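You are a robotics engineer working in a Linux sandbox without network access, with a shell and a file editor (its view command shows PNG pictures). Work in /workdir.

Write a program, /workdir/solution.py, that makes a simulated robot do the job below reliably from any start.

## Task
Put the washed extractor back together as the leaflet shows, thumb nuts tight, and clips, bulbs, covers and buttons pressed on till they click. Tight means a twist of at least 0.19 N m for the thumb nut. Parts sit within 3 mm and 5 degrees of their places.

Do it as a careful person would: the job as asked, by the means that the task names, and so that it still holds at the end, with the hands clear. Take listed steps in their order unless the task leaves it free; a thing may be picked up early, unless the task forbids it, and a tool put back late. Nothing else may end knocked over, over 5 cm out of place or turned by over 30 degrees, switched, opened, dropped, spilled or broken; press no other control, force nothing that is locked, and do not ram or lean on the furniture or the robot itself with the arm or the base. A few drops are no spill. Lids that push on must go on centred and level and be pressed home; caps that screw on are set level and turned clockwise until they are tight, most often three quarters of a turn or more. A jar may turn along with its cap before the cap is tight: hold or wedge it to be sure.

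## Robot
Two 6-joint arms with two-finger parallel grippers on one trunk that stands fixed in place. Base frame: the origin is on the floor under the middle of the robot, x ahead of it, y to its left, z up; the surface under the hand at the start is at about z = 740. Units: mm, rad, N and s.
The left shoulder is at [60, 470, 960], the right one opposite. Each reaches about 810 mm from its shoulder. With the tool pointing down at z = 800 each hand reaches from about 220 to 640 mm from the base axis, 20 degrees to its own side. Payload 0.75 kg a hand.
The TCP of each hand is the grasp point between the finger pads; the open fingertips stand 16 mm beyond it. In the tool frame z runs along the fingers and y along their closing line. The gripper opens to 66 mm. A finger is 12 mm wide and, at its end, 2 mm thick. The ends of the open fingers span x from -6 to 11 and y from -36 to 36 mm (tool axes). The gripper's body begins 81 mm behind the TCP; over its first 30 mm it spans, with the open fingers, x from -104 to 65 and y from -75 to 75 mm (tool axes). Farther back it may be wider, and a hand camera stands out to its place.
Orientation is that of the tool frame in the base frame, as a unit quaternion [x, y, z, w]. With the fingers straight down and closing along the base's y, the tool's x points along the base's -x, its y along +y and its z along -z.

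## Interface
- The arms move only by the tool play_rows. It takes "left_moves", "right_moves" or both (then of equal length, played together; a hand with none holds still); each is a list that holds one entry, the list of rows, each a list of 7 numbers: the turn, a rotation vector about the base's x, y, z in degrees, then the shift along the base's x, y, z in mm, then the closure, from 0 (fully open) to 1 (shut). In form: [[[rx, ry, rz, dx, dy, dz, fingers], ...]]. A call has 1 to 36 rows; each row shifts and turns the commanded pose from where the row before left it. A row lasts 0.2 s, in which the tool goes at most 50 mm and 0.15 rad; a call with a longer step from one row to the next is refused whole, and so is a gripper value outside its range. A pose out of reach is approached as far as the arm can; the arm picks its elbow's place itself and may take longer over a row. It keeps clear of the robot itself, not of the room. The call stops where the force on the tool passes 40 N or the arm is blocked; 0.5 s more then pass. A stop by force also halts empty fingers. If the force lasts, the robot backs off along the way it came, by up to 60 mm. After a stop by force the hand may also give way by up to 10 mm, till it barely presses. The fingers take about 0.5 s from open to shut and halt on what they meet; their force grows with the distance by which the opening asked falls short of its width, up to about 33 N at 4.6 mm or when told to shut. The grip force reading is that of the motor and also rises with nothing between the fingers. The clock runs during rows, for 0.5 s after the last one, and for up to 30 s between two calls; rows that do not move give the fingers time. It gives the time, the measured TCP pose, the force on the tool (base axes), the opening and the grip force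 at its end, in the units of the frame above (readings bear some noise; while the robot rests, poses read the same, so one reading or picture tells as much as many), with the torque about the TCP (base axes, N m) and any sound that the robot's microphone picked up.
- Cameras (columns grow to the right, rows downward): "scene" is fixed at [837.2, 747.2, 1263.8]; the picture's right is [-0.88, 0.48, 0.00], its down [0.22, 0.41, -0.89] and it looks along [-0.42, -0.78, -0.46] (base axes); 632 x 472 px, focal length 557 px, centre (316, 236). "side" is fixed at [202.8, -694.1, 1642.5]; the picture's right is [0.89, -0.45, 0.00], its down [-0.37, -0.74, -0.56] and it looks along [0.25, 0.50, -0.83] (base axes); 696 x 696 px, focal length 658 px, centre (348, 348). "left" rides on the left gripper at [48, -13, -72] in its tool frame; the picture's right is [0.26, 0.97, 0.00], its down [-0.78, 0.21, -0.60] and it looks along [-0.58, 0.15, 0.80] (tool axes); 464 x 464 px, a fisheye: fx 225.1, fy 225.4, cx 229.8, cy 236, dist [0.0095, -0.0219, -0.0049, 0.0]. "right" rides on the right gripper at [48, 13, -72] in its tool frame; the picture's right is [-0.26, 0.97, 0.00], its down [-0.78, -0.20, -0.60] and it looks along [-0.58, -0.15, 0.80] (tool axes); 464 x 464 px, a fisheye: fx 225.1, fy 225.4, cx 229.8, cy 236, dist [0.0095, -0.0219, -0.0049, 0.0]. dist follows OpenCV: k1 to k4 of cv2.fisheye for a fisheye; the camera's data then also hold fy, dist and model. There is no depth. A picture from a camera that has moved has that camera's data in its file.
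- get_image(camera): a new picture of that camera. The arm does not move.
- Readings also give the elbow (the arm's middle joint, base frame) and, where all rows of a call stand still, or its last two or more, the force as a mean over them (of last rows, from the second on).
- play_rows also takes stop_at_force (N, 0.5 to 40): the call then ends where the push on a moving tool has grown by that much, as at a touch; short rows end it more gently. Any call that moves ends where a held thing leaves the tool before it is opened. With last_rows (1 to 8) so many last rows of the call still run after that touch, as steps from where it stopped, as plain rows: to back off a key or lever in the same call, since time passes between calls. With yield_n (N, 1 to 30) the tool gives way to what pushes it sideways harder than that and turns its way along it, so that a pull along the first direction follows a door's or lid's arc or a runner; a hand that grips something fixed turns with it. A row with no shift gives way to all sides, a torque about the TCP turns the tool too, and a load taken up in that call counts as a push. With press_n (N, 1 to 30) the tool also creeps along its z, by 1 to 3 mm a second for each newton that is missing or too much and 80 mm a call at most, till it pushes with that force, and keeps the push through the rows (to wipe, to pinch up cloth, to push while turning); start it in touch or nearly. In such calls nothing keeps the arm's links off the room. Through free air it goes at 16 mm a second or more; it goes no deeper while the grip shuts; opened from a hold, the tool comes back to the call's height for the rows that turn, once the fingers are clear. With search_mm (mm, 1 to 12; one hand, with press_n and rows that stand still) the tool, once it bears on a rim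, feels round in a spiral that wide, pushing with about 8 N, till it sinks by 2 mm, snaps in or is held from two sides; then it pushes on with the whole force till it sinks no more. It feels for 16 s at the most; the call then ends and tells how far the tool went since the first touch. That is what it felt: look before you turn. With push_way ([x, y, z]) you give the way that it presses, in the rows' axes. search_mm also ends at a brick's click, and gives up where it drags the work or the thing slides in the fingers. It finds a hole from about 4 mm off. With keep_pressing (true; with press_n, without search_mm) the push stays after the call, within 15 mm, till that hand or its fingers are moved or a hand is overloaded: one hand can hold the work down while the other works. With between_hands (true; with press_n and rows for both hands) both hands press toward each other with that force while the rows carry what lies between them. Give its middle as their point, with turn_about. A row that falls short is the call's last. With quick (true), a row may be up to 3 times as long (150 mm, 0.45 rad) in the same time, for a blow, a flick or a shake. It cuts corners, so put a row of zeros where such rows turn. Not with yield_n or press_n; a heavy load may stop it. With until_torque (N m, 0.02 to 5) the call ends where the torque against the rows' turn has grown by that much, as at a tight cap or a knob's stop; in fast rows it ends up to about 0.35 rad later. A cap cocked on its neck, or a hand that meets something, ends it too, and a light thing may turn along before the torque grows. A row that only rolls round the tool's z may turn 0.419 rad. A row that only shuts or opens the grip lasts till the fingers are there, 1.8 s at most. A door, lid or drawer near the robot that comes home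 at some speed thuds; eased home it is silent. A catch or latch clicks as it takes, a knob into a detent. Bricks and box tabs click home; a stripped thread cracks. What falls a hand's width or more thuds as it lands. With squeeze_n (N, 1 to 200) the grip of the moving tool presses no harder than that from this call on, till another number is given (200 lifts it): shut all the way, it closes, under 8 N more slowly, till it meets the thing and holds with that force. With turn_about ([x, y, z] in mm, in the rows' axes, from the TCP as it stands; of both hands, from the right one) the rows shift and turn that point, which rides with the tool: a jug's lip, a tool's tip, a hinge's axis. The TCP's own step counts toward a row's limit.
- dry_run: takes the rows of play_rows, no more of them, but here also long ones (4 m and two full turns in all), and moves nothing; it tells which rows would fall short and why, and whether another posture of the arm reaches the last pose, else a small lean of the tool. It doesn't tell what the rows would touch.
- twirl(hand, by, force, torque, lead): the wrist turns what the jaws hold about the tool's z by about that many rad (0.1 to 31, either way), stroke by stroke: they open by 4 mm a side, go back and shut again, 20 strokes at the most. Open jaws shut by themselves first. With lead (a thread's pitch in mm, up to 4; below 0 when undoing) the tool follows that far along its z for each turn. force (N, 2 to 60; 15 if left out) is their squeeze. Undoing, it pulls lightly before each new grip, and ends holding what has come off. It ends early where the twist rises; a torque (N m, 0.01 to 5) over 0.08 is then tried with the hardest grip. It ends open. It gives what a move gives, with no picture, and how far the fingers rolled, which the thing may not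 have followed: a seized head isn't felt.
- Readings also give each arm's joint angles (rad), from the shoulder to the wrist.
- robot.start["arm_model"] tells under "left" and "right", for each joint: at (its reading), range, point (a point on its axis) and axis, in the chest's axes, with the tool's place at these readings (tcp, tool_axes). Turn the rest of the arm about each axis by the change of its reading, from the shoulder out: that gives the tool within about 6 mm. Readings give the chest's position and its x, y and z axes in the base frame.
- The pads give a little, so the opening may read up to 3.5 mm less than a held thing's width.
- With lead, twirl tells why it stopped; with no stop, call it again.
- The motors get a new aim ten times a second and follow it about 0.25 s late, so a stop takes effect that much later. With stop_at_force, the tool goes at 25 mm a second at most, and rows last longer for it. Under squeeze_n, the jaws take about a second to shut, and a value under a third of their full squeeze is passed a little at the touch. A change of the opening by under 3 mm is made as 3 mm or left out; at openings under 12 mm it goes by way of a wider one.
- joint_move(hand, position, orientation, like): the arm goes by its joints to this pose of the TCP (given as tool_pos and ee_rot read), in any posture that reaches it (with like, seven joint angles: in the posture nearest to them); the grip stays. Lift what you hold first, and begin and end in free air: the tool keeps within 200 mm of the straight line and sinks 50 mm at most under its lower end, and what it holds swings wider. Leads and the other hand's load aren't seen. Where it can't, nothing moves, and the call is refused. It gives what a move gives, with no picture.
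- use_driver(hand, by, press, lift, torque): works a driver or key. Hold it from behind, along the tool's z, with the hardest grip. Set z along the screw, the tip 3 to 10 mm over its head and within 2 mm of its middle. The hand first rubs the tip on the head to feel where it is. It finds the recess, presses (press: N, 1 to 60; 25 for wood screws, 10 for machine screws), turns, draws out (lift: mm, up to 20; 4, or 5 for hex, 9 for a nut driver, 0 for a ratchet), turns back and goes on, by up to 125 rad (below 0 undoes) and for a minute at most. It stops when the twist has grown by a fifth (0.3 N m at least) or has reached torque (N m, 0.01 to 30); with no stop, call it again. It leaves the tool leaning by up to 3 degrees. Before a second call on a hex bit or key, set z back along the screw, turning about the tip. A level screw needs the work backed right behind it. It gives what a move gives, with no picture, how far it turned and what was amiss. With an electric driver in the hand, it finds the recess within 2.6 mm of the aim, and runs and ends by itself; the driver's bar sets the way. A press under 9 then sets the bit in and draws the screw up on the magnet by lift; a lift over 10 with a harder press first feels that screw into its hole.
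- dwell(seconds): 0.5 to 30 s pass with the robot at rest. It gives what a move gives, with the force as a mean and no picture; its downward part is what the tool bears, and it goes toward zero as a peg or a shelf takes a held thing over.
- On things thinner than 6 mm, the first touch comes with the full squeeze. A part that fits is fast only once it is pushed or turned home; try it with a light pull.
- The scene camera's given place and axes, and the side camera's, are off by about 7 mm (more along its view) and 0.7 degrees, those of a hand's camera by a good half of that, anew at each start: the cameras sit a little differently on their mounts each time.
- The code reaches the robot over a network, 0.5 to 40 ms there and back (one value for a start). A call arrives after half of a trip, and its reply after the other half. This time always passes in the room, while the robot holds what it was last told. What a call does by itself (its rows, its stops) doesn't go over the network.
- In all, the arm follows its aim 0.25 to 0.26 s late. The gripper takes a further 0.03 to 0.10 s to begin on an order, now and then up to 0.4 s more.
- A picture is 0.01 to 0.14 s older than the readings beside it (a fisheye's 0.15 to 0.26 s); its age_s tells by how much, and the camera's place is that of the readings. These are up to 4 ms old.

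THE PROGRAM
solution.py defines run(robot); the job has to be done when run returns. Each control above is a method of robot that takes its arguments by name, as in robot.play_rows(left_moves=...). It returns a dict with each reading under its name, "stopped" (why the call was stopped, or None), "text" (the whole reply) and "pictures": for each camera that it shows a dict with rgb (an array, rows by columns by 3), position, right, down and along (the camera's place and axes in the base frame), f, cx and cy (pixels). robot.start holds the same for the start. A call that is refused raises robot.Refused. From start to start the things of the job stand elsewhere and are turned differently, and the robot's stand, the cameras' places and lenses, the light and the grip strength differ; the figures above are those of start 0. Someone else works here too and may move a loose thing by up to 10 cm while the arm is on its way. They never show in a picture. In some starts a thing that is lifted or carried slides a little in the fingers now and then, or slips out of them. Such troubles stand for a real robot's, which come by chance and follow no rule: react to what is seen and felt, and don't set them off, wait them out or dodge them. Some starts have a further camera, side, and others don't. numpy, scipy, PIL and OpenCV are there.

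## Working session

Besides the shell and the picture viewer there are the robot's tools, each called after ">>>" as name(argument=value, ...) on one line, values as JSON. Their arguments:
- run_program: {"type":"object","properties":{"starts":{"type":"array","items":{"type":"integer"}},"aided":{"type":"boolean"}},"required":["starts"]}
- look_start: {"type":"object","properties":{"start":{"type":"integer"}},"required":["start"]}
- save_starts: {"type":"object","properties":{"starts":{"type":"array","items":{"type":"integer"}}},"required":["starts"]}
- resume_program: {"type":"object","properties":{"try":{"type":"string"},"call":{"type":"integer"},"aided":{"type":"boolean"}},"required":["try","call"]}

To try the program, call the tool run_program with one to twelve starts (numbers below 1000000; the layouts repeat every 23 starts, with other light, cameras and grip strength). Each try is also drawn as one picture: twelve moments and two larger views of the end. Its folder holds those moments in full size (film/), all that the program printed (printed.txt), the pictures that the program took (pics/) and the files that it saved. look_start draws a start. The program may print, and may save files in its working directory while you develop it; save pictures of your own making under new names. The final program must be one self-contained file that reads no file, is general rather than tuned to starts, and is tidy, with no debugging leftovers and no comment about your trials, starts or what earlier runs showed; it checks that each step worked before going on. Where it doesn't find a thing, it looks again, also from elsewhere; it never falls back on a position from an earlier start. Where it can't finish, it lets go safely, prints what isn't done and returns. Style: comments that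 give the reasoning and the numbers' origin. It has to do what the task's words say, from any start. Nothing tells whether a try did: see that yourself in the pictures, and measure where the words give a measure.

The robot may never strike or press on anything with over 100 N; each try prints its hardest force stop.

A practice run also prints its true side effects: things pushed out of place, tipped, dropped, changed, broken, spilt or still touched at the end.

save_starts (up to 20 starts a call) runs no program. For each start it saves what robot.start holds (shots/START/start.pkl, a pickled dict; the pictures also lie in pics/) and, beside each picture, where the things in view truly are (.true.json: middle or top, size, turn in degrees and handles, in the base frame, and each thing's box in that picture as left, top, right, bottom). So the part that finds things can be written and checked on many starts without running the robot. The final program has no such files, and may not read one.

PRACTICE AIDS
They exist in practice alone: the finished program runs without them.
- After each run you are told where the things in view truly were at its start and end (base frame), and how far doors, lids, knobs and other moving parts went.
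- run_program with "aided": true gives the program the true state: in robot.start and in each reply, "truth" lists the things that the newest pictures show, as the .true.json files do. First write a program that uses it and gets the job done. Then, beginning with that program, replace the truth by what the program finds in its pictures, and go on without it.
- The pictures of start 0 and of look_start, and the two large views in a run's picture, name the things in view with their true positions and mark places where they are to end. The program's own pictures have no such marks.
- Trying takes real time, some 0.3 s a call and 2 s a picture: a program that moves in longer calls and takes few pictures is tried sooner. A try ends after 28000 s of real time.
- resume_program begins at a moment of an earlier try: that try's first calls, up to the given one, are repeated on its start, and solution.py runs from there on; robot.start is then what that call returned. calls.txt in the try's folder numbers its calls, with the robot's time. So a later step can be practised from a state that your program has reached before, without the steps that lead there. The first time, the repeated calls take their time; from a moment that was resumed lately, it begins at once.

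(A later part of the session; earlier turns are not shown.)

```bash
cd /workdir && cat src/72_planner.py dev/plan.py dev/harness.py
```

```text
# ----------------------------------------------------------------------------------------------
# Planning: which arm takes a part, with which grip, and where it is set down on the way
# ----------------------------------------------------------------------------------------------

class Scene:
    """All that is known to stand on the table. Fitted parts have their poses in the body's frame."""

    def __init__(self, body, leaflet, ground):
        self.body, self.leaflet, self.ground = body, leaflet, ground
        self.loose, self.fitted = [], []

    def parts(self, skip=None):
        return ([(p.kind, p.pose) for p in self.loose if p is not skip]
                + [(p.kind, self.body @ p.pose) for p in self.fitted if p is not skip])

    def missing(self):
        counts = {kind: count - sum(k is kind for k, _ in self.parts()) for kind, count in COUNTS.items()}
        return {kind: count for kind, count in counts.items() if count > 0}

    def covers(self, skip=None):
        """What can hide the body from a camera."""
        return [(kind.solids, T) for kind, T in self.parts(skip)]

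    def things(self, skip=None):
        """What can hide a part from a camera."""
        return [(BODY, self.body), (LEAFLET, self.leaflet)] + self.covers(skip)

    def floor(self, P):
        """The height of the flat surface under each point; NaN where none is known."""
        own = apply(inverse(self.body), P * [1, 1, 0]) * [1, 1, 0]
        off = BODY[0].beside(own)
        return np.where(off > 2, self.ground.floor_at(P), np.where((off < -2) & (distance(OPENINGS, own) > 1), self.body[2, 3], np.nan))

    def flat_spots(self):
        P = level_grid((250, -600), (740, 600), 0, 10).reshape(-1, 3)
        P[:, 2] = np.where(BODY[0].beside(apply(inverse(self.body), P)) < 0, self.body[2, 3], self.ground.floor_at(P))
        return P[np.isfinite(P[:, 2])]

    def bears(self, spot, kind):
        """Whether the part would stand firm there; a large one may bridge an opening of the body."""
        if kind.radius < 40:
            reach = 0.6 * kind.radius + 8 + 14 * (kind is BULB)  # a bulb may topple
            return bool(np.all(self.floor(spot + spread_out(reach, reach / 3, *np.eye(3)[:2])) == spot[2]))
        ring = circle(0, 0, 0, 47, 10)[:, :3]
        ring = ring[self.floor(spot + ring) == spot[2]]
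        return len(ring) > 0 and (ring @ circle(0, 0, 0, 1)[:, :3].T).max(0).min() > 20

    def obstacles(self, skip=None, more=()):
        return Obstacles([(BODY, HOLES, self.body), (FITTINGS, [], self.body), (LEAFLET, [], self.leaflet), (ROBOT_BASE, [], pose())]
                         + [([TRAY], [TRAY_HOLLOW], T) for T in self.ground.trays] + [(STAND, [], pose(p=spot)) for spot in self.ground.stands]
                         + [(kind.solids, HOLLOWS.get(kind, []), T) for kind, T in (*self.parts(skip), *more)])


class Move:
    """One arm picks a part up and brings it to a goal: its seat, or a resting place on the way."""

    def __init__(self, arm, pick, place, goal, seat=None):
        self.arm, self.pick, self.place, self.goal, self.seat = arm, pick, place, goal, seat
        self.cost = pick.cost + place.cost


def match(arm, picks, places, goal):
    """The cheapest move with the same hold at both ends, or None."""
    best, bounds = None, {key: picks.bound[key] + places.bound[key] for key in picks.bound if key in places.bound}
    for key in sorted(bounds, key=bounds.get):
        if bounds[key] < cost_of(best) and picks.best(key) and places.best(key):
            best = cheapest([best, Move(arm, picks.best(key), places.best(key), goal)])
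    return best


@functools.cache
def footprint(kind):
    """Points all over a standing part's foot, close enough that no stud fits between them."""
    P = spread_out(kind.radius, 5, *np.eye(3)[:2])
    return np.vstack([P[np.min([solid.beside(P) for solid in kind.solids], 0) < 0], kind.rims[::2, :3]])


class Planner:
    """The moves that bring one part to one seat. Fitting it is finer work than picking it up, so
    the hand's posture counts double there. A lying part is stood up first."""
    DETOUR = 60  # what it costs to set a part down on the way

    def __init__(self, scene, arms, part, seat):
        self.scene, self.arms, self.part, self.kind, self.goal = scene, arms, part, part.kind, scene.body @ seat.at(seat.depth)
        self.picks = {arm: Options(arm, self.kind, part.pose, scene.obstacles(), picking=True) for arm in arms}
        self.places = self.options_at(self.goal, lifts=seat.lifts, weight=2)
        self.direct = None if is_lying(part.pose) else self.match(self.picks, self.places, self.goal)
        if self.direct:
            self.direct.seat = seat
        self.estimate = min(cost_of(self.direct), easiest(self.picks) + easiest(self.places) + self.DETOUR + 40)
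        if is_lying(part.pose):  # it had better stay with the arm that is to fit it
            self.estimate = min(self.estimate, *(cost_of(self.picks[arm].easiest()) + cost_of(self.places[arm].easiest()) for arm in arms))

    def options_at(self, T, **how):
        obstacles = self.scene.obstacles(self.part, [(self.kind, T)])
        return {arm: Options(arm, self.kind, T, obstacles, **how) for arm in self.arms}

    def match(self, picks, places, goal):
        return cheapest(match(arm, picks[arm], places[arm], goal) for arm in self.arms)

    def move(self):
        """The first move, or None."""
        return self.direct if cost_of(self.direct) <= self.estimate else cheapest([self.direct, self.relayed()])

    def resting_places(self, upright, avoid):
        """Poses in which the part can wait, the likeliest to serve first."""
        kind, scene, out = self.kind, self.scene, []
        givers, takers = ([arm for arm in self.arms if options[arm].easiest()] for options in (self.picks, self.places))
        if not takers or not givers:
            return
        spots, obstacles = scene.flat_spots(), scene.obstacles(self.part)
        if avoid or is_lying(self.part.pose):
            spots = spots[(spots[:, 2] < TABLE + 10) & (distance(BODY, apply(inverse(scene.body), spots)) > 30)]
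        for T in avoid:
            spots = spots[distance(BODY, apply(inverse(T), spots)) > kind.radius + 30]
        far = sum(np.min([np.maximum(np.hypot(*(spots - arm.kin.shoulder)[:, :2].T), 540) for arm in arms], 0) ** 3
                  for arms in ((givers, takers) if upright else (givers,)))
        far = far + 2e4 * np.hypot(*(spots - self.goal[:3, 3])[:, :2].T) + 1e6 * np.maximum(320 - spots[:, 0], 0)  # the table ends near the robot
        turns = range(0, 180, 15) if kind.period else (0,) if upright else range(0, 360, 45)
        for spot in spots[np.argsort(far)[:2500]]:
            if any(norm(spot - taken) < (22 if upright and kind is not BULB else 45) for taken in out) or not scene.bears(spot, kind):
                continue
            for yaw in np.array(turns) * DEG + yaw_of(scene.body):
                T = pose(rot_z(yaw), spot) if upright else lying(kind, spot, yaw, spot[2])
                P = apply(T, footprint(kind))
                P[:, 2] = np.maximum(P[:, 2], spot[2] + 6)
                if obstacles.room(P, 5.5) >= 0:
                    out.append(spot)
                    yield T

    def onward(self, T, there, anywhere):
        """What the rest of the way costs from a resting place, given the grips there."""
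        if is_lying(T):
            upright = pose(p=apply(T, (self.kind.radius, 0, self.kind.height / 2)))
            return cost_of(self.match(there, self.options_at(upright), upright)) + 2 * self.DETOUR
        further = easiest(there) + easiest(self.places) + 2 * self.DETOUR if anywhere else np.inf
        return min(cost_of(self.match(there, self.places, self.goal)), further)

    def relayed(self, avoid=()):
        """The move to the best resting place, which keeps clear of the body at some poses; or None.
        Unless the part is stood up or put out of the way, one more move has to bring it home."""
        best, lies = None, is_lying(self.part.pose)
        can_stand = not lies or any(picks.best(key) for picks in self.picks.values() for key in STEEP if key in picks.bound)
        for upright in [True] * can_stand + [False] * lies:
            served = 0
            for T in itertools.islice(self.resting_places(upright, avoid), 200):
                there = self.options_at(T)
                onward = self.onward(T, there, lies or avoid)
                first = onward < np.inf and self.match(self.picks, there, T)
                if first:
                    first.cost += onward + self.DETOUR
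                    best, served = cheapest([best, first]), served + 1
                    if served > 15:
                        break
        return best


def choose(scene, arms, seats):
    """The part and the move to go on with, sharing out like parts at the least cost; or None."""
    parts = [part for part in scene.loose if part.kind is seats[0].kind]
    plans = {(part, seat): Planner(scene, arms, part, seat) for part in parts for seat in seats}
    shares = [list(zip(some, order)) for some in itertools.permutations(parts, min(len(parts), len(seats)))
              for order in itertools.permutations(seats)]
    for share in sorted(shares, key=lambda share: sum(min(plans[pair].estimate, 999) for pair in share)):
        for pair in sorted(share, key=lambda pair: plans[pair].estimate):
            if plans[pair].move:
                return pair[0], plans[pair].move
    return None


def grip_in_place(scene, arms, kind, poses, seat):
    """The easiest grip on a part in its seat that serves at all these poses of the body, as a move
    that goes nowhere; or None."""
    moves = []
    for arm in arms:
        T = scene.body @ seat.at(seat.depth)
        options = Options(arm, kind, T, scene.obstacles(None, [(kind, T)]))
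        for grip in (grip for some in options.by_key.values() for grip in some):
            grip.cost = max(grip.cost, *strain(arm, np.array([P @ inverse(scene.body) @ grip.tool for P in poses])))
        options.rank()
        grip = options.easiest()
        moves += [Move(arm, grip, grip, T, seat)] if cost_of(grip) < np.inf else []
    return cheapest(moves)


def lane(body, shift):
    """The body's poses as it is slid along."""
    return [shifted(body, share * shift) for share in np.linspace(0, 1, int(norm(shift) / 15) + 2)[1:]]


def in_lane(parts, poses):
    return [p for p in parts if min(distance(BODY, apply(inverse(T) @ p.pose, p.kind.rims[:, :3])).min() for T in poses) < 12]


def way_to_pull(scene, arms, part):
    """How far and which way to pull the body toward the robot so that the hand gets at a part
    behind it; None if that gains little."""
    def pick_cost(scene):
        return easiest({arm: Options(arm, part.kind, part.pose, scene.obstacles(), picking=True) for arm in arms})

    def leeway(T):
        return min((TRAY.beside(apply(inverse(tray) @ T, TOP_EDGES[:, :3])).min() for tray in scene.ground.trays), default=99)

    best, found = pick_cost(scene) - 40, None
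    for length, heading in itertools.product(range(30, 111, 10), np.arange(150, 211, 6) * DEG):
        shift = (length + 12) * toward(heading)  # 12 mm more than needed
        poses, trial = lane(scene.body, shift), copy.copy(scene)
        blockers = in_lane(scene.loose, poses)
        trial.body, trial.loose = shifted(scene.body, length * toward(heading)), [p for p in scene.loose if p not in blockers]
        cost = 0.3 * length + 10 * len(blockers) + 2 * max(0, 20 - min(map(leeway, poses)))
        off_table = apply(poses[-1], BODY[0].rim(0)[:, :3])[:, 0].min() < 225 or poses[-1][0, 3] < 370
        if cost < best and part not in blockers and not off_table and min(map(leeway, poses)) > min(3, leeway(scene.body) - 2):
            cost += pick_cost(trial)
            if cost < best:
                best, found = cost, shift
    return found


class Sweep:
    """The headings (degrees) between which an arm can turn a nut with one tilt of the hand."""
    OPENING = 36

    def __init__(self, arm, tilt, headings, cost):
        self.arm, self.tilt, self.high, self.low = arm, tilt, headings[-1], headings[0]
        self.cost = cost + 3000 / (self.high - self.low)  # short strokes are many strokes


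def sweeps(arm, tilt, ends, obstacles):
    """Every stretch of headings over which the hand can hold a nut at both ends of its way."""
    bearing, (points, wanted), run = arm.kin.bearing(ends[0][:3, 3]) / DEG, hand_cloud(Sweep.OPENING), []
    for heading in bearing + np.arange(-120, 121, 7.5):
        tools = np.array([pose(rot_z(heading * DEG), T[:3, 3]) @ grasp(NUT, 0, tilt) for T in ends])
        costs = strain(arm, tools)
        if max(costs) == np.inf or obstacles.room(apply(tools[-1], points), 0.7 * wanted) < 0:
            run = []
            continue
        run.append((heading, max(costs)))
        for first in range(len(run) - 4):
            yield Sweep(arm, tilt, [h for h, _ in run[first:]], max(cost for _, cost in run[first:]))


def best_sweep(scene, arms, nut, seat):
    ends, obstacles = [scene.body @ seat.at(z) for z in (seat.rest, seat.depth)], scene.obstacles(nut)
    return cheapest(sweep for arm in arms for tilt in TILTS if tilt >= 0 for sweep in sweeps(arm, tilt, ends, obstacles))

import sys; sys.path.insert(0,'/workdir/dev')
from harness import *
def scene_of(n):
    job=U(open(f'/workdir/data/scenes/{n}.pkl','rb')).load() if str(n).isdigit() else restore(n,min(int(os.path.basename(f)[:-4]) for f in glob.glob(f'/workdir/runs/{n}/ck/*.pkl')))
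    return job.arms,job.scene
def d(m):
    f=lambda T:str(round(tilt_of(T)))
    return f"{m.arm.name[0]}{f(m.pick.tool)}"+(f"/{f(m.place.tool)}" if f(m.pick.tool)!=f(m.place.tool) else '')+(f'^{m.place.lift}' if m.place.lift else '')+(f'~{m.pick.askew/DEG:.0f}' if m.pick.askew else '')+(f'!{m.pick.cost:.0f}' if m.pick.cost>110 else '')+(f'!!{m.place.cost:.0f}' if m.place.cost>(170 if m.seat else 130) else '')
def hard(m): return abs(tilt_of(m.place.tool))>33 or m.pick.cost>110 or m.place.cost>170
if __name__=='__main__':
  for n in sys.argv[1:]:
    arms,sc=scene_of(n); t=time.time(); out=[]; home=sc.body; moves=0
    for step in STEPS:
        seats=list(step); k=0
        while seats:
            kind=seats[0].kind; c=choose(sc,arms,seats); k+=1
            if k<6 and (not c or c[1].pick.cost>110) and any(f.kind is GUARD for f in sc.fitted):
                p=c[0] if c else [p for p in sc.loose if p.kind is kind][0]; sh=way_to_pull(sc,arms,p)
                if sh is not None:
                    poses=lane(sc.body,sh); B=in_lane(sc.loose,poses); g=grip_in_place(sc,arms,GUARD,poses,STEPS[2][0]); out.append(f'PULL{sh[:2].round().tolist()} {g and d(g)}')
                    for b in B:
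                        m=Planner(sc,arms,b,[s for st in STEPS for s in st if s.kind is b.kind][0]).relayed(poses); out.append('aside '+b.kind.name[:4]+' '+(d(m) if m else 'FAIL')); moves+=1
                        if m: b.pose=m.goal
                    sc.body=poses[-1]; continue
            if not c or k>9:
                Q=[p for p in sc.loose if p.kind is kind]
                out.append(kind.name[:5]+f' FAIL{[p.pose[:2,3].round().tolist() for p in Q]}')
                for p,s in zip(Q,seats): sc.loose.remove(p); sc.fitted.append(Sighting(kind,s.at(s.depth),1))
                break
            p,m=c; s=m.seat; moves+=1
            if not s:
                if hard(m) or kind is BULB: out.append(kind.name[:4]+' '+d(m)+'>'+('L' if is_lying(m.goal) else '')+('B' if m.goal[2,3]>770 else ''))
                p.pose=m.goal; continue
            if hard(m): out.append(kind.name[:4]+' '+d(m))
            sc.loose.remove(p); sc.fitted.append(Sighting(kind,s.at(s.depth),1)); seats.remove(s)
    if sc.body is not home: g=grip_in_place(sc,arms,GUARD,[home],STEPS[2][0]); out.append(f'BACK {g and d(g)}')
    print(n,f'{time.time()-t:.0f}s {moves}:',' | '.join(out).replace('.0',''),flush=True)
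"""dev only: notes, overlays, checkpoints"""
import os; os.environ['OPENBLAS_NUM_THREADS']='1'
import sys,pickle,glob,time,traceback,itertools; sys.path.insert(0,'/workdir/dev')
import main
from main import *
from rec import Rec
cv2.setNumThreads(1); np.set_printoptions(precision=1,suppress=True,linewidth=220)
S=dict(robot=None,f=None,n=0,base=0)
def fmt(v):
    if isinstance(v,np.ndarray):
        if v.shape==(6,): v=v/[1,1,1,DEG,DEG,DEG]
        return '['+' '.join(f'{x:.1f}' for x in v.ravel())+']'
    return f'{v:.2f}' if isinstance(v,(float,np.floating)) else str(v)
def log(*a):
    if not S['f']: S['f']=open('notes.txt','w')
    r=S['robot']; print(f"{r.n+S['base']} t{r.t:.0f}",*a,file=S['f'],flush=True)
def note(arm,picture,tag,part=None,body_pose=None,**kw):
    if 'truth' in kw:
        T=kw.pop('truth'); r=S['robot']
        if r.truth is not None:
            if picture is None: r.get_image(camera=arm.name)
            c=[t for t in r.truth if norm(np.array(t['centre'][:2])-T[:2,3])<14 and (not part or part[0].name.split()[-1] in t['name']) and (part or 'nut' in t['name'])]
            kw['true']=' '.join(f"{t['centre']} y{t.get('yaw')} t{t.get('tilt')}".replace('.0','').replace(', ',',') for t in c)
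    log(arm.name[0] if arm else '-',tag,part[0].name if part else '',' '.join(f'{k}={fmt(v)}' for k,v in kw.items()))
    if picture is not None:
        im=cv2.resize(picture.raw[...,::-1],None,fx=2,fy=2,interpolation=cv2.INTER_CUBIC)
        def dots(P,col):
            if len(P):
                for u in picture.pixels(P[:,:3]): cv2.circle(im,tuple(((u+.5)*2-.5).round().astype(int)),1,col,-1)
        if part and part[1] is not None:
            for E,t in part[0].edges(picture)(part[1]): dots(apply(part[1],E[:,:3]),(0,0,255))
        if body_pose is not None:
            P=apply(body_pose,TOP_EDGES[:,:3]); dots(P[picture.sees(P)],(0,200,0))
        os.makedirs('o',exist_ok=True); cv2.imwrite(f"o/{S['robot'].n+S['base']:04d}_{tag}.jpg",im)
main.note=note; main.print=lambda *a:None
class Rec2(Rec):
    def __getattr__(s,name):
        call=Rec.__getattr__(s,name)
        def c(**kw):
            r=call(**kw)
            if name!='get_image':
                ex=[l for l in r['text'].split('\n') if l.strip() and not l.startswith(('time_s','left_','right_','chest','left joints','right joints','stops so far'))]
                if ex: log('   >',' | '.join(ex).replace('; the commanded pose is now the measured one','').replace(' tool went since the first touch','')[:300])
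            return r
        return c
def wrap_robot(robot):
    S['robot']=Rec2(robot); return S['robot']
KINDS={k.name:k for k in COUNTS}
class P(pickle.Pickler):
    def persistent_id(s,o):
        if isinstance(o,Kind): return ('kind',o.name)
        if isinstance(o,Rec): return ('robot',)
        if isinstance(o,Seat): return ('seat',[x for st in STEPS for x in st].index(o))
class U(pickle.Unpickler):
    def persistent_load(s,i): return KINDS[i[1]] if i[0]=='kind' else S['robot'] if i[0]=='robot' else [x for st in STEPS for x in st][i[1]]
def save(job,tag):
    n=S['robot'].n+S['base']; os.makedirs('ck',exist_ok=True)
    with open(f'ck/{n}.pkl','wb') as f: P(f).dump(job)
    log('== checkpoint',tag)
def restore(run,n):
    S['base']=n; return U(open(f'/workdir/runs/{run}/ck/{n}.pkl','rb')).load()
def full(robot,job=None):
    """the whole job, going on after a step that fails"""
    if job is None:
        robot=wrap_robot(robot); job=Job(robot); job.look_round(); sc=job.scene
        log('survey',len(sc.loose),sc.body[:2,3].round(),[(p.kind.name,p.pose[:2,3].round().tolist(),round(float(p.merit),2)) for p in sc.loose if p.merit<.6],[k.name for k in sc.missing()])
    sc=job.scene; bad=[]
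    for seats in job.to_do:
        if not seats: continue
        save(job,seats[0].kind.name)
        try: job.fill(seats)
        except Exception as e:
            log('FAILED',e if isinstance(e,GiveUp) else traceback.format_exc()); bad.append(str(e)[:60])
            for a in job.arms:
                if a.closure==1: a.open(min(66,a.width+12)); a.line(raised(a.pose,35))
            for s in seats:
                P=[p for p in sc.loose if p.kind is s.kind]
                if P: sc.loose.remove(min(P,key=lambda p:norm(p.pose[:3,3]-(sc.body@s.at(0))[:3,3])))
                sc.fitted.append(Sighting(s.kind,s.at(s.depth),1))
            seats.clear()
    save(job,'end'); job.stand_clear(); log('END',bad); print('END',bad)
```

```bash
cd /workdir && cat src/30_body.py src/35_parts.py src/60_survey.py
```

```text
# ----------------------------------------------------------------------------------------------
# The extractor's body, measured in the hand cameras' pictures. Its frame: x along the long side,
# y toward the back (away from the buttons), z = 0 in the top face.
# ----------------------------------------------------------------------------------------------

TABLE = 740.0
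BODY_HEIGHT = 52.3
BODY_HALF = (179.5, 112.7)
FAN = (0.0, 32.3)
WELLS = [(-120.0, 32.3), (120.0, 32.3)]
POCKET = (62.1, -82.8)
STUDS = [(0.0, -32.7), (0.0, 97.3)]
PEGS = [(-120.0, -32.7), (120.0, -32.7)]
SOCKETS = [(-148.0, -81.0), (148.0, -81.0)]
DISCS = {"red": (-11.8, -79.9), "green": (-49.8, -79.9), "yellow": (-87.9, -79.9)}
OPENINGS = ([Cylinder(54.4, -40, 0, *FAN), Box(31.85, 18.9, -20, 0, *POCKET)] + [Box(42, 57.15, -30, 0, *w) for w in WELLS]
            + [Cylinder(13.4, 0, 0, *d) for d in DISCS.values()])
TOP_EDGES = np.vstack([rectangle(0, 0, 0, *BODY_HALF, 5)] + [hole(o.rim(0)) for o in OPENINGS])


class Casing(Box):
    def crossing(self, P, D):
        """What lies in a well can be seen through its opening."""
        enter, leave = super().crossing(P, D)
        within = np.flatnonzero((self.beside(P) < 0) & (P[:, 2] < 0))
        if len(within):
            through = within[distance(OPENINGS, P[within] - D[within] * P[within, 2:] / D[within, 2:]) < 1e-6]
            leave[through] = enter[through]
        return enter, leave


BODY = [Casing(*BODY_HALF, -BODY_HEIGHT, 0)]


def level_grid(low, high, z, step):
    """Points on a level plane; rows go along y, columns along x."""
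    x, y = np.meshgrid(np.arange(low[0], high[0], step), np.arange(low[1], high[1], step))
    return np.stack([x, y, np.full(x.shape, float(z))], -1)


def body_guesses(picture):
    """Rough poses of the body: where the picture, laid on the top face's plane, is white on the
    face and darker in its openings and round it."""
    step, z = 5.0, TABLE + BODY_HEIGHT
    grid = level_grid((0, -650), (950, 650), z, step)
    uv = picture.pixels(grid)
    pale, free = picture.sample(picture.pale(), uv), picture.sample(picture.free, uv)
    white = np.percentile(pale[free > 0], 95)
    evidence = (np.clip((pale / white - 0.8) / 0.12, -1, 1) * free).astype(np.float32)
    window = level_grid((-240, -240), (241, 241), 0, step)
    found = []
    for yaw in np.arange(0, 360, 5) * DEG:
        P = window.reshape(-1, 3) @ rot_z(yaw)
        outside = BODY[0].beside(P)
        face = (outside < 0) & (distance(OPENINGS, P) > 0)
        template = np.where(face, 1, -1.0 * (outside < 20)).astype(np.float32).reshape(window.shape[:2])
        _, score, _, (column, row) = cv2.minMaxLoc(cv2.filter2D(evidence, -1, template, borderType=cv2.BORDER_CONSTANT))
        found.append((score, pose(rot_z(yaw), grid[row, column])))
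    return [T for _, T in sorted(found, key=lambda f: -f[0])[:4]]


def fit_body(picture, guess, spread, reaches, things=()):
    """Fit the top face's edges. White spreads over a darker neighbour by about 0.28 px."""
    pale = picture.pale()
    return Fit(picture, guess, lambda T: [(TOP_EDGES[picture.unhidden(apply(T, TOP_EDGES[:, :3]), things)], pale)],
               reaches, guess, spread, bleed=0.28)


def colour_cast(pictures, body):
    """The colour that the white top face takes on, where it isn't overexposed."""
    spots = level_grid((-170, -105), (170, 105), 0, 8).reshape(-1, 3)
    spots = apply(body, spots[distance(OPENINGS, spots) > 6])
    seen = np.vstack([p.sample(p.raw, p.pixels(spots[p.sees(spots)])) for p in pictures]).astype(np.float32)
    seen = seen[(seen.max(1) < 250) & (seen.min(1) > 120)]
    return np.median(seen / seen.mean(1, keepdims=True), 0) if len(seen) > 20 else np.ones(3, np.float32)


def search_body(picture, guesses, things=()):
    """The best fit from guesses that may be a few centimetres and degrees off."""
    best = None
    for guess in guesses:
        for shift in ((0, 0, 0), (0, 0, 15), (0, 0, -15), (12, 12, 0), (-12, 12, 0), (12, -12, 0), (-12, -12, 0)):
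            fit = fit_body(picture, shifted(guess, shift), [30] * 3 + [0.1] * 3, (14, 10, 7, 5, 3, 2, 2), things)
            if best is None or fit.support * fit.count > best.support * best.count:
                best = fit
            if best.support > 0.8 and best.count > 150:
                return best
    return best


# ----------------------------------------------------------------------------------------------
# The loose parts. Sizes are measured in the hand cameras' pictures; a part's origin is the middle
# of its foot.
# ----------------------------------------------------------------------------------------------

TRAY_FLOOR = 4.0
# Tones: mixes of red, green and blue in which a part is lighter than what lies round it. Those
# that sum to zero are blind to shadows.
YELLOWISH, REDDISH, GREENISH, BLUISH, TEAL = (1, 0, -1), (1, -1, 0), (-0.5, 1, -0.5), (0, -1, 1), (-1, 0.5, 0.5)
DARK, LIGHT = (-0.33, -0.33, -0.33), (1, 0, 0)


class Kind:
    """solids: its shape; marks: edges on its upper side; face: points where it has its colour
    (red, green and blue in shares of 300); contrast: its tone against the table or a tray, in
    log units; period: the turn after which it looks the same, 0 if it is round."""

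    def __init__(self, name, solids, marks, face, colour, tone, contrast, period=0.0, plain=()):
        self.name, self.solids, self.marks, self.face = name, [*solids, *plain], marks, face[:, :3]
        self.colour, self.tone, self.contrast, self.period = np.array(colour), tone, contrast, period
        self.toned, self.plain = solids, plain  # the plain solids have another colour
        self.rims = np.vstack([s.rim(z) for s in self.solids for z in (s.low, s.high)])
        self.height, self.radius = self.rims[:, 2].max(), np.hypot(*self.rims[:, :2].T).max()

    def edges(self, picture, things=(), toned=True):
        """For a Fit: the outline, in the part's tone or in any change of colour, and the marks."""
        def in_view(T):
            eye = apply(inverse(T), picture.pose[:3, 3])
            groups = [(outline(self.toned, self.plain, eye), self.tone if toned else None)]
            groups += [(outline(self.plain, self.toned, eye), None)] if self.plain else []
            groups += [(marks[marks[:, 2] < eye[2] - 15], tone) for marks, tone in self.marks]
            return [(E[picture.unhidden(apply(T, E[:, :3]), things)], tone) for E, tone in groups if len(E)]

        return in_view

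    def evidence(self, picture, edges, T, shifts):
        """For each shift of the part at T: how many of its edge samples show their contrast, and
        how many are in view."""
        shown = count = np.zeros(len(shifts))
        for samples, tone in edges(T):
            strength, free = picture.strengths(T, samples, shifts, tone, self.contrast)
            shown, count = shown + (free * strength).sum(1), count + free.sum(1)
        return shown, count

    def locate(self, picture, edges, guesses, shifts, fit, odds=None):
        """The best fit from the places where the edges show best; edge fitting alone would catch
        on a mesh or a tray's rim. `fit` refines a pose; `odds` tells how much support an unlikely
        one has to have beyond the others."""
        def score(T, shifts=np.zeros((1, 3))):
            shown, count = self.evidence(picture, edges, T, shifts)
            return shown - (0.35 + (odds(T) if odds else 0)) * count

        scores = [score(T, shifts) for T in guesses]
        fits = [fit(shifted(guesses[i], shifts[scores[i].argmax()])) for i in np.argsort([-s.max() for s in scores])[:3]]
        return max(fits, key=lambda f: score(f.pose)[0] + 0.5 * f.support * f.count)

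    def clearness(self, picture, edges, fit):
        """From 0 to 1: how well a fit's edges lie on those of the picture, and show their
        contrast. A mesh frays a third of them."""
        shown, count = self.evidence(picture, edges, fit.pose, np.zeros((1, 3)))
        frayed = any(tone is MESH for _, tone in self.marks)
        return float(min(1, fit.support * min(1, shown[0] / max(0.85 * count[0], 1)) * (1.45 if frayed else 1)))

    def likeness(self, picture, T, things=()):
        """From 0 to 1: how well the colour fits."""
        spots = apply(T, self.face)
        spots = spots[picture.sees(spots, things)]
        if len(spots) < 3:
            return 0.0
        colour = np.median(picture.sample(picture.raw, picture.pixels(spots)), 0) / picture.cast + 1e-3
        if norm(self.colour - 100) < 10 and (colour.mean() > 90 if self.tone is DARK else colour.mean() < 50):
            return 0.0  # black and grey differ in lightness alone
        allowed = 7 + 0.2 * norm(self.colour - 100)
        return float(np.exp(-0.5 * (norm(300 * colour / colour.sum() - self.colour) / allowed) ** 2))


def button(name, colour, tone, contrast):
    return Kind(name + " button", [Cylinder(10, 0, 18)], [(circle(0, 0, 18, 10), None)], circle(0, 0, 18, 4), colour, tone, contrast)


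EARS = [(0, -65), (0, 65)]
IMPELLER = Kind("impeller", [Cylinder(50, 0, 28)], [(np.vstack([circle(0, 0, 28, 41, 5), circle(0, 0, 18, 11), circle(0, 0, 18, 3.2)]), None)],
                circle(0, 0, 28, 45), (63, 93, 143), BLUISH, 0.3)
GUARD = Kind("guard", [Cylinder(57, 0, 3), Cylinder(10, 3, 20)] + [Cylinder(11, 0, 3, *e) for e in EARS],
             [(np.vstack([circle(0, 0, 20, 10)] + [circle(*e, 3, 3.4) for e in EARS]), None)], circle(0, 0, 20, 5), (101, 100, 99), REDDISH, 0.12, np.pi)
CHARCOAL = Kind("charcoal filter", [Box(34, 55, 0, 8), Box(4, 19.5, 8, 23)], [(rectangle(0, 0, 8, 29.3, 50.5), MESH)], rectangle(0, 0, 8, 22, 42), (97, 98, 105), DARK, 0.7, np.pi)
GREASE = Kind("grease filter", [Box(40, 55, 0, 5), Box(4, 22, 5, 22)], [(rectangle(0, 0, 5, 34.7, 49.9), MESH)], rectangle(0, 0, 5, 26, 42), (97, 99, 104), REDDISH, 0.14, np.pi)
CUP = Kind("grease cup", [Box(30.2, 17.1, 27, 30.5, corner=6.5), Box(28.3, 16.7, 0, 27, corner=6.5)],
           [(hole(Box(27.4, 14.1, 0, 0, corner=2.5).rim(31.8)), LIGHT)], rectangle(0, 0, 30, 27, 14), (150, 100, 50), YELLOWISH, 0.6, np.pi)
NUT = Kind("thumb nut", [Cylinder(12.4, 3.5, 15), Cylinder(7.5, 0, 3.5)], [(hole(circle(0, 0, 15, 3.15)), LIGHT), (circle(0, 0, 15, 12.4), None)], circle(0, 0, 15, 7.5), (134, 112, 54), YELLOWISH, 0.6)
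CLIP = Kind("clip", [Cylinder(14.5, 0, 2.5), Cylinder(7.8, 2.5, 19)], [], circle(0, 0, 19, 4), (97, 98, 105), DARK, 0.6)
BULB = Kind("bulb", [Cylinder(8.1, 9.4, 24.3), Cylinder(6.7, 24.3, 26.6), Cylinder(5.2, 26.6, 28.8)], [(circle(0, 0, 28.8, 5), None)],
            np.vstack([circle(0, 0, z, 3) for z in (15, 21)]), (122, 112, 66), YELLOWISH, 0.4, plain=[Cylinder(6.1, 0, 9.4)])
COVER = Kind("lamp cover", [Cylinder(21.5, 0, 35)], [(circle(0, 0, 35, 21.5), None)], circle(0, 0, 35, 12), (96, 100, 104), LIGHT, 0.25)
BUTTONS = {"red": button("red", (182, 61, 57), REDDISH, 0.7), "green": button("green", (82, 141, 77), GREENISH, 0.35),
           "yellow": button("yellow", (145, 123, 33), YELLOWISH, 0.9)}
PALE = (GUARD, GREASE, COVER, *BUTTONS.values())  # their tone doesn't tell them from the body
COUNTS = {IMPELLER: 1, GUARD: 1, CHARCOAL: 2, GREASE: 2, CUP: 1, NUT: 3, CLIP: 2, BULB: 2, COVER: 2, **{b: 1 for b in BUTTONS.values()}}


def aligned(kind, T, like):
    """Of the poses in which the part looks as at T, the one turned most nearly like another."""
    D = T[:3, :3].T @ like[:3, :3]
    spin = np.arctan2(D[1, 0] - D[0, 1], D[0, 0] + D[1, 1])
    return T @ pose(rot_z(spin - wrap(spin, kind.period) if kind.period else spin))


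class Sighting:
    def __init__(self, kind, T, merit):
        self.kind, self.pose, self.merit = kind, T, merit

    @property
    def middle(self):
        return apply(self.pose, (0, 0, self.kind.height / 2))


def is_lying(T):
    return bool(abs(T[2, 2]) < 0.5)


def lying(kind, middle, yaw, floor):
    """A round part on its side, its top toward yaw; its x points down."""
    R = rot_z(yaw) @ rot_y(np.pi / 2)
    return pose(R, np.array([*middle[:2], floor + kind.radius]) - R[:, 2] * kind.height / 2)


def floor_under(picture, middle, radius):
    """The trays are teal; the table is grey."""
    ring = circle(middle[0], middle[1], TABLE, radius + 4)[:, :3]
    colour = picture.sample(picture.raw, picture.pixels(ring[picture.sees(ring)])) / picture.cast
    return TABLE + TRAY_FLOOR * (len(colour) > 0 and np.mean(colour[:, 1] > 1.11 * colour[:, 0]) > 0.4)


class PlanView:
    """A picture laid on a level plane a little over the table, in logs of its colours."""
    STEP = 2.5

    def __init__(self, picture, height, around, span, things):
        self.grid = level_grid(around[:2] - span, around[:2] + span, TABLE + height, self.STEP)
        uv = picture.pixels(self.grid)
        self.logs = np.log(picture.sample(picture.raw, uv) / picture.cast + 15)
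        self.free = picture.sample(picture.free, uv).astype(np.float32)
        for solids, T in things:
            back = inverse(T)
            self.free.flat[hidden(solids, apply(back, self.grid.reshape(-1, 3)), apply(back, picture.pose[:3, 3]))] = 0

    def blobs(self, kind):
        """Places and turns at which a band just inside the part's footprint is lighter in the
        part's tone than a band just outside."""
        skip = 2 if kind.radius > 40 else 1
        tone, free = (self.logs @ np.array(kind.tone, np.float32))[::skip, ::skip], self.free[::skip, ::skip].copy()
        best, turn = np.zeros_like(tone), np.zeros_like(tone)
        for yaw, bands in footprints(kind, skip * self.STEP):
            means = []
            for band in bands:
                total, share = (cv2.filter2D(a, -1, band, borderType=cv2.BORDER_CONSTANT) for a in (tone * free, free))
                means.append(np.where(share > 0.5, total / np.maximum(share, 0.5), np.nan))
            score = np.nan_to_num(means[0] - means[1]) / kind.contrast
            best, turn = np.maximum(best, score), np.where(score > best, yaw, turn)
        peaks = np.argwhere((best > 0.45) & (best == cv2.dilate(best, np.ones((9, 9)))))
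        return [(self.grid[skip * i, skip * j], turn[i, j]) for i, j in sorted(peaks, key=lambda ij: -best[tuple(ij)])[:6]]


@functools.cache
def footprints(kind, step):
    half, out = step * np.ceil((kind.radius + 9) / step), []
    window = level_grid((-half, -half), (half + 1, half + 1), 0, step)
    for yaw in np.arange(0, kind.period + 1e-3, 10 * DEG)[:18]:
        off = np.min([s.beside(window.reshape(-1, 3) @ rot_z(yaw)) for s in kind.solids], 0).reshape(window.shape[:2])
        out.append((yaw, [(band / band.sum()).astype(np.float32) for band in ((off < -1) & (off > -7), (off > 3) & (off < 9))]))
    return out


def spread_out(span, step, first, second):
    """Shifts on a round grid in the plane of two directions."""
    a, b = np.mgrid[-span:span + 0.01:step, -span:span + 0.01:step].reshape(2, -1, 1)
    return (a * first + b * second)[np.hypot(a, b)[:, 0] <= span]


def fit_resting(picture, kind, guess, things, span=0.0, turns=(0,), leeway=1.0):
    """Fit a part that rests on a level surface, whose height is known to a millimetre or two. It
    may lie so many mm from the guess, turned by about one of these degrees. Where the part is
    expected, its colour gets some leeway."""
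    spins, edges, middle = kind.period > 0 or is_lying(guess), kind.edges(picture, things, kind is not GUARD), apply(guess, (0, 0, kind.height / 2))
    spread = [10, 10, 1.2, 0.3 * DEG, 0.3 * DEG, (20 if spins else 0.1) * DEG]

    def fit(T):
        return Fit(picture, T, edges, (4, 3, 2) if span else (7, 4, 3, 2), T, spread, doubt=0.3)

    guesses = [turned(guess, rot_z(a * DEG), middle) for a in (turns if spins else (0,))]
    best = kind.locate(picture, edges, guesses, spread_out(span, 1.5, *np.eye(3)[:2]), fit) if span else fit(guess)
    in_view = picture.sees(apply(best.pose, kind.rims[:, :3]), things).mean()
    return Sighting(kind, best.pose, kind.clearness(picture, edges, best) * min(1, leeway * kind.likeness(picture, best.pose, things)) * min(1, 1.3 * in_view))


def fit_held(picture, kind, guess, pad):
    """Fit a part between the pads. It can slide there and pivot about their closing line, but
    hardly move otherwise; it is taken to have stayed as it was unless the picture says it hasn't."""
    edges, axes = kind.edges(picture, (), kind not in PALE), picture.tool[:3, :3]

    def fit(T, slide=3.0, pivot=4.0):
        return Fit(picture, T, edges, (4, 3, 2, 2), T, [slide, 0.7, slide, 0.7 * DEG, pivot * DEG, 1.2 * DEG], axes, doubt=0.3)

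    def odds(T):  # a small part's outline tells little of its pivot
        return 5 * norm(gap(guess, T)[3:]) / kind.radius

    still = fit(guess, 1.0, 1.0 if kind.radius < 25 else 2.5)
    if still.support > 0.88:
        return still
    pivots = [turned(guess, from_rotvec(axes[:, 1] * a * DEG), pad) for a in np.arange(-48, 49, 4 if kind.radius > 25 else 8)]
    moved = kind.locate(picture, edges, pivots, spread_out(10.5, 1.5, axes[:, 0], axes[:, 2]), fit, odds)
    return moved if moved.support > still.support + 0.07 + odds(moved.pose) else still


def detect(picture, kinds, around, span, things):
    """The parts of these kinds that the picture shows within a span of a place, each with a merit."""
    out, plans = [], {}
    for kind in kinds:
        height = 5 if kind.solids[0].high < 10 else 18 if kind.solids[0].high >= 28 else 10
        if height not in plans:
            plans[height] = PlanView(picture, height, around, span, things)
        for middle, yaw in plans[height].blobs(kind):
            floor = floor_under(picture, middle, kind.radius)
            upright = pose(rot_z(yaw), [*middle[:2], floor])
            if kind is BULB:  # the blob is its glass alone
                guesses = [(lying(kind, middle, 0, floor), 6, range(0, 360, 20)), (upright, 9, (0,))]
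            else:  # the cup is so tall that its blob tells little
                guesses = [(upright, 12, range(0, 180, 12)) if kind is CUP else (upright, 0, (0,))]
            out += [fit_resting(picture, kind, T, things, off, turns) for T, off, turns in guesses if kind.likeness(picture, T, things) > 0.05]
    for sighting in out:  # on its side, seen from its end, a bulb looks much as if it stood
        sighting.merit *= 0.65 if sighting.kind is BULB and not is_lying(sighting.pose) else 1
    return [s for s in out if s.merit > 0.25]


# ----------------------------------------------------------------------------------------------
# The first look round
# ----------------------------------------------------------------------------------------------

def locate_body(arms, robot):
    """A first pose of the body, good to a few centimetres."""
    pictures = [arm.develop(Picture(robot.start["pictures"][arm.name]), 20) for arm in arms]
    fits = [search_body(p, body_guesses(p)) for p in pictures]
    for arm in arms:
        arm.park()
    elsewhere = [(arm, y) for y in (60, 260) for arm in arms]
    while not any(fit.support > 0.6 and fit.count > 150 for fit in fits):
        if not elsewhere:
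            return None
        arm, y = elsewhere.pop(0)
        arm.swing(pose(tool_axes(0, 15 * DEG), (400, arm.side * y, 1000)))
        picture = arm.develop(arm.look(), 20)
        fits = [search_body(picture, body_guesses(picture))]
        arm.park()
    best = max(fits, key=lambda fit: fit.support ** 3 * fit.count).pose
    return pose(rot_z(yaw_of(best)), [*best[:2, 3], TABLE + BODY_HEIGHT])


def survey_poses(arm, body):
    """In along the near part of the arm's side, round the body with the wrist turned every way
    (which tells the joints' offsets apart), and to and fro over the middle and the far part."""
    side, z = arm.side, TABLE + 180
    near = [pose(tool_axes(side * heading * DEG, 0), (390, side * y, z)) for y, heading in ((570, 0), (380, -15), (190, 15), (20, -20))]
    aim, over = body[:3, 3] + [-10, side * 50, 0], []
    for turn, tilt, height in ((85, 12, 120), (40, 35, 110), (0, -8, 150), (-40, 35, 110), (-85, 12, 120)):
        heading = arm.kin.bearing(aim) + side * turn * DEG
        over.append(pose(tool_axes(heading, tilt * DEG), aim + height * (UP - 0.7 * np.tan(tilt * DEG) * toward(heading))))
    spots = [(body[0, 3] + 100, side * body[1, 3] + 70, 26), (520, 230, 12), (510, 410, 10), (510, 590, 10), (650, 540, 28), (640, 330, 28)]
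    far = [pose(tool_axes(arm.kin.bearing((x, side * y)), tilt * DEG), (x, side * y, z)) for x, y, tilt in spots]
    return [arm.within_reach(T) for T in near + over + far]


def body_views(pictures, body, rough):
    """The body's pose in the camera for each picture that shows much of it from near by."""
    views = []
    for arm, picture in pictures:
        if arm.develop(picture).sees(apply(body, TOP_EDGES[:, :3])).sum() < 200 or norm(gap(picture.pose, body)[:3]) > 400:
            continue
        guesses = [body]
        if rough:
            guesses += [T for T in body_guesses(picture) if norm(gap(T, body) * [1, 1, 1, 300, 300, 300]) < 150]
        fit = search_body(picture, guesses)
        if fit.support > 0.75 and fit.count > 150:
            views.append((arm, picture, inverse(picture.pose) @ fit.pose))
    return views


def survey(arms, body):
    """Pictures of the whole table; they also calibrate the arms. Gives them and the body's pose."""
    pictures, fingers = [], {}
    for arm in arms:
        own = []
        for T in survey_poses(arm, body):
            arm.swing(T)
            own.append(arm.look())
        arm.park()
        fingers[arm] = arm.fit_fingers(own)
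        arm.mount = inverse(fingers[arm].pose) @ arm.given_mount
        pictures += [(arm, picture) for picture in own]
    for rough in (True, False):
        views = body_views(pictures, body, rough)
        body = calibrate(arms, views, fingers, body)
    for arm in arms:
        arm.cast = colour_cast([picture for owner, picture, _ in views if owner is arm], body)
    return [arm.develop(picture) for arm, picture in pictures], body
```

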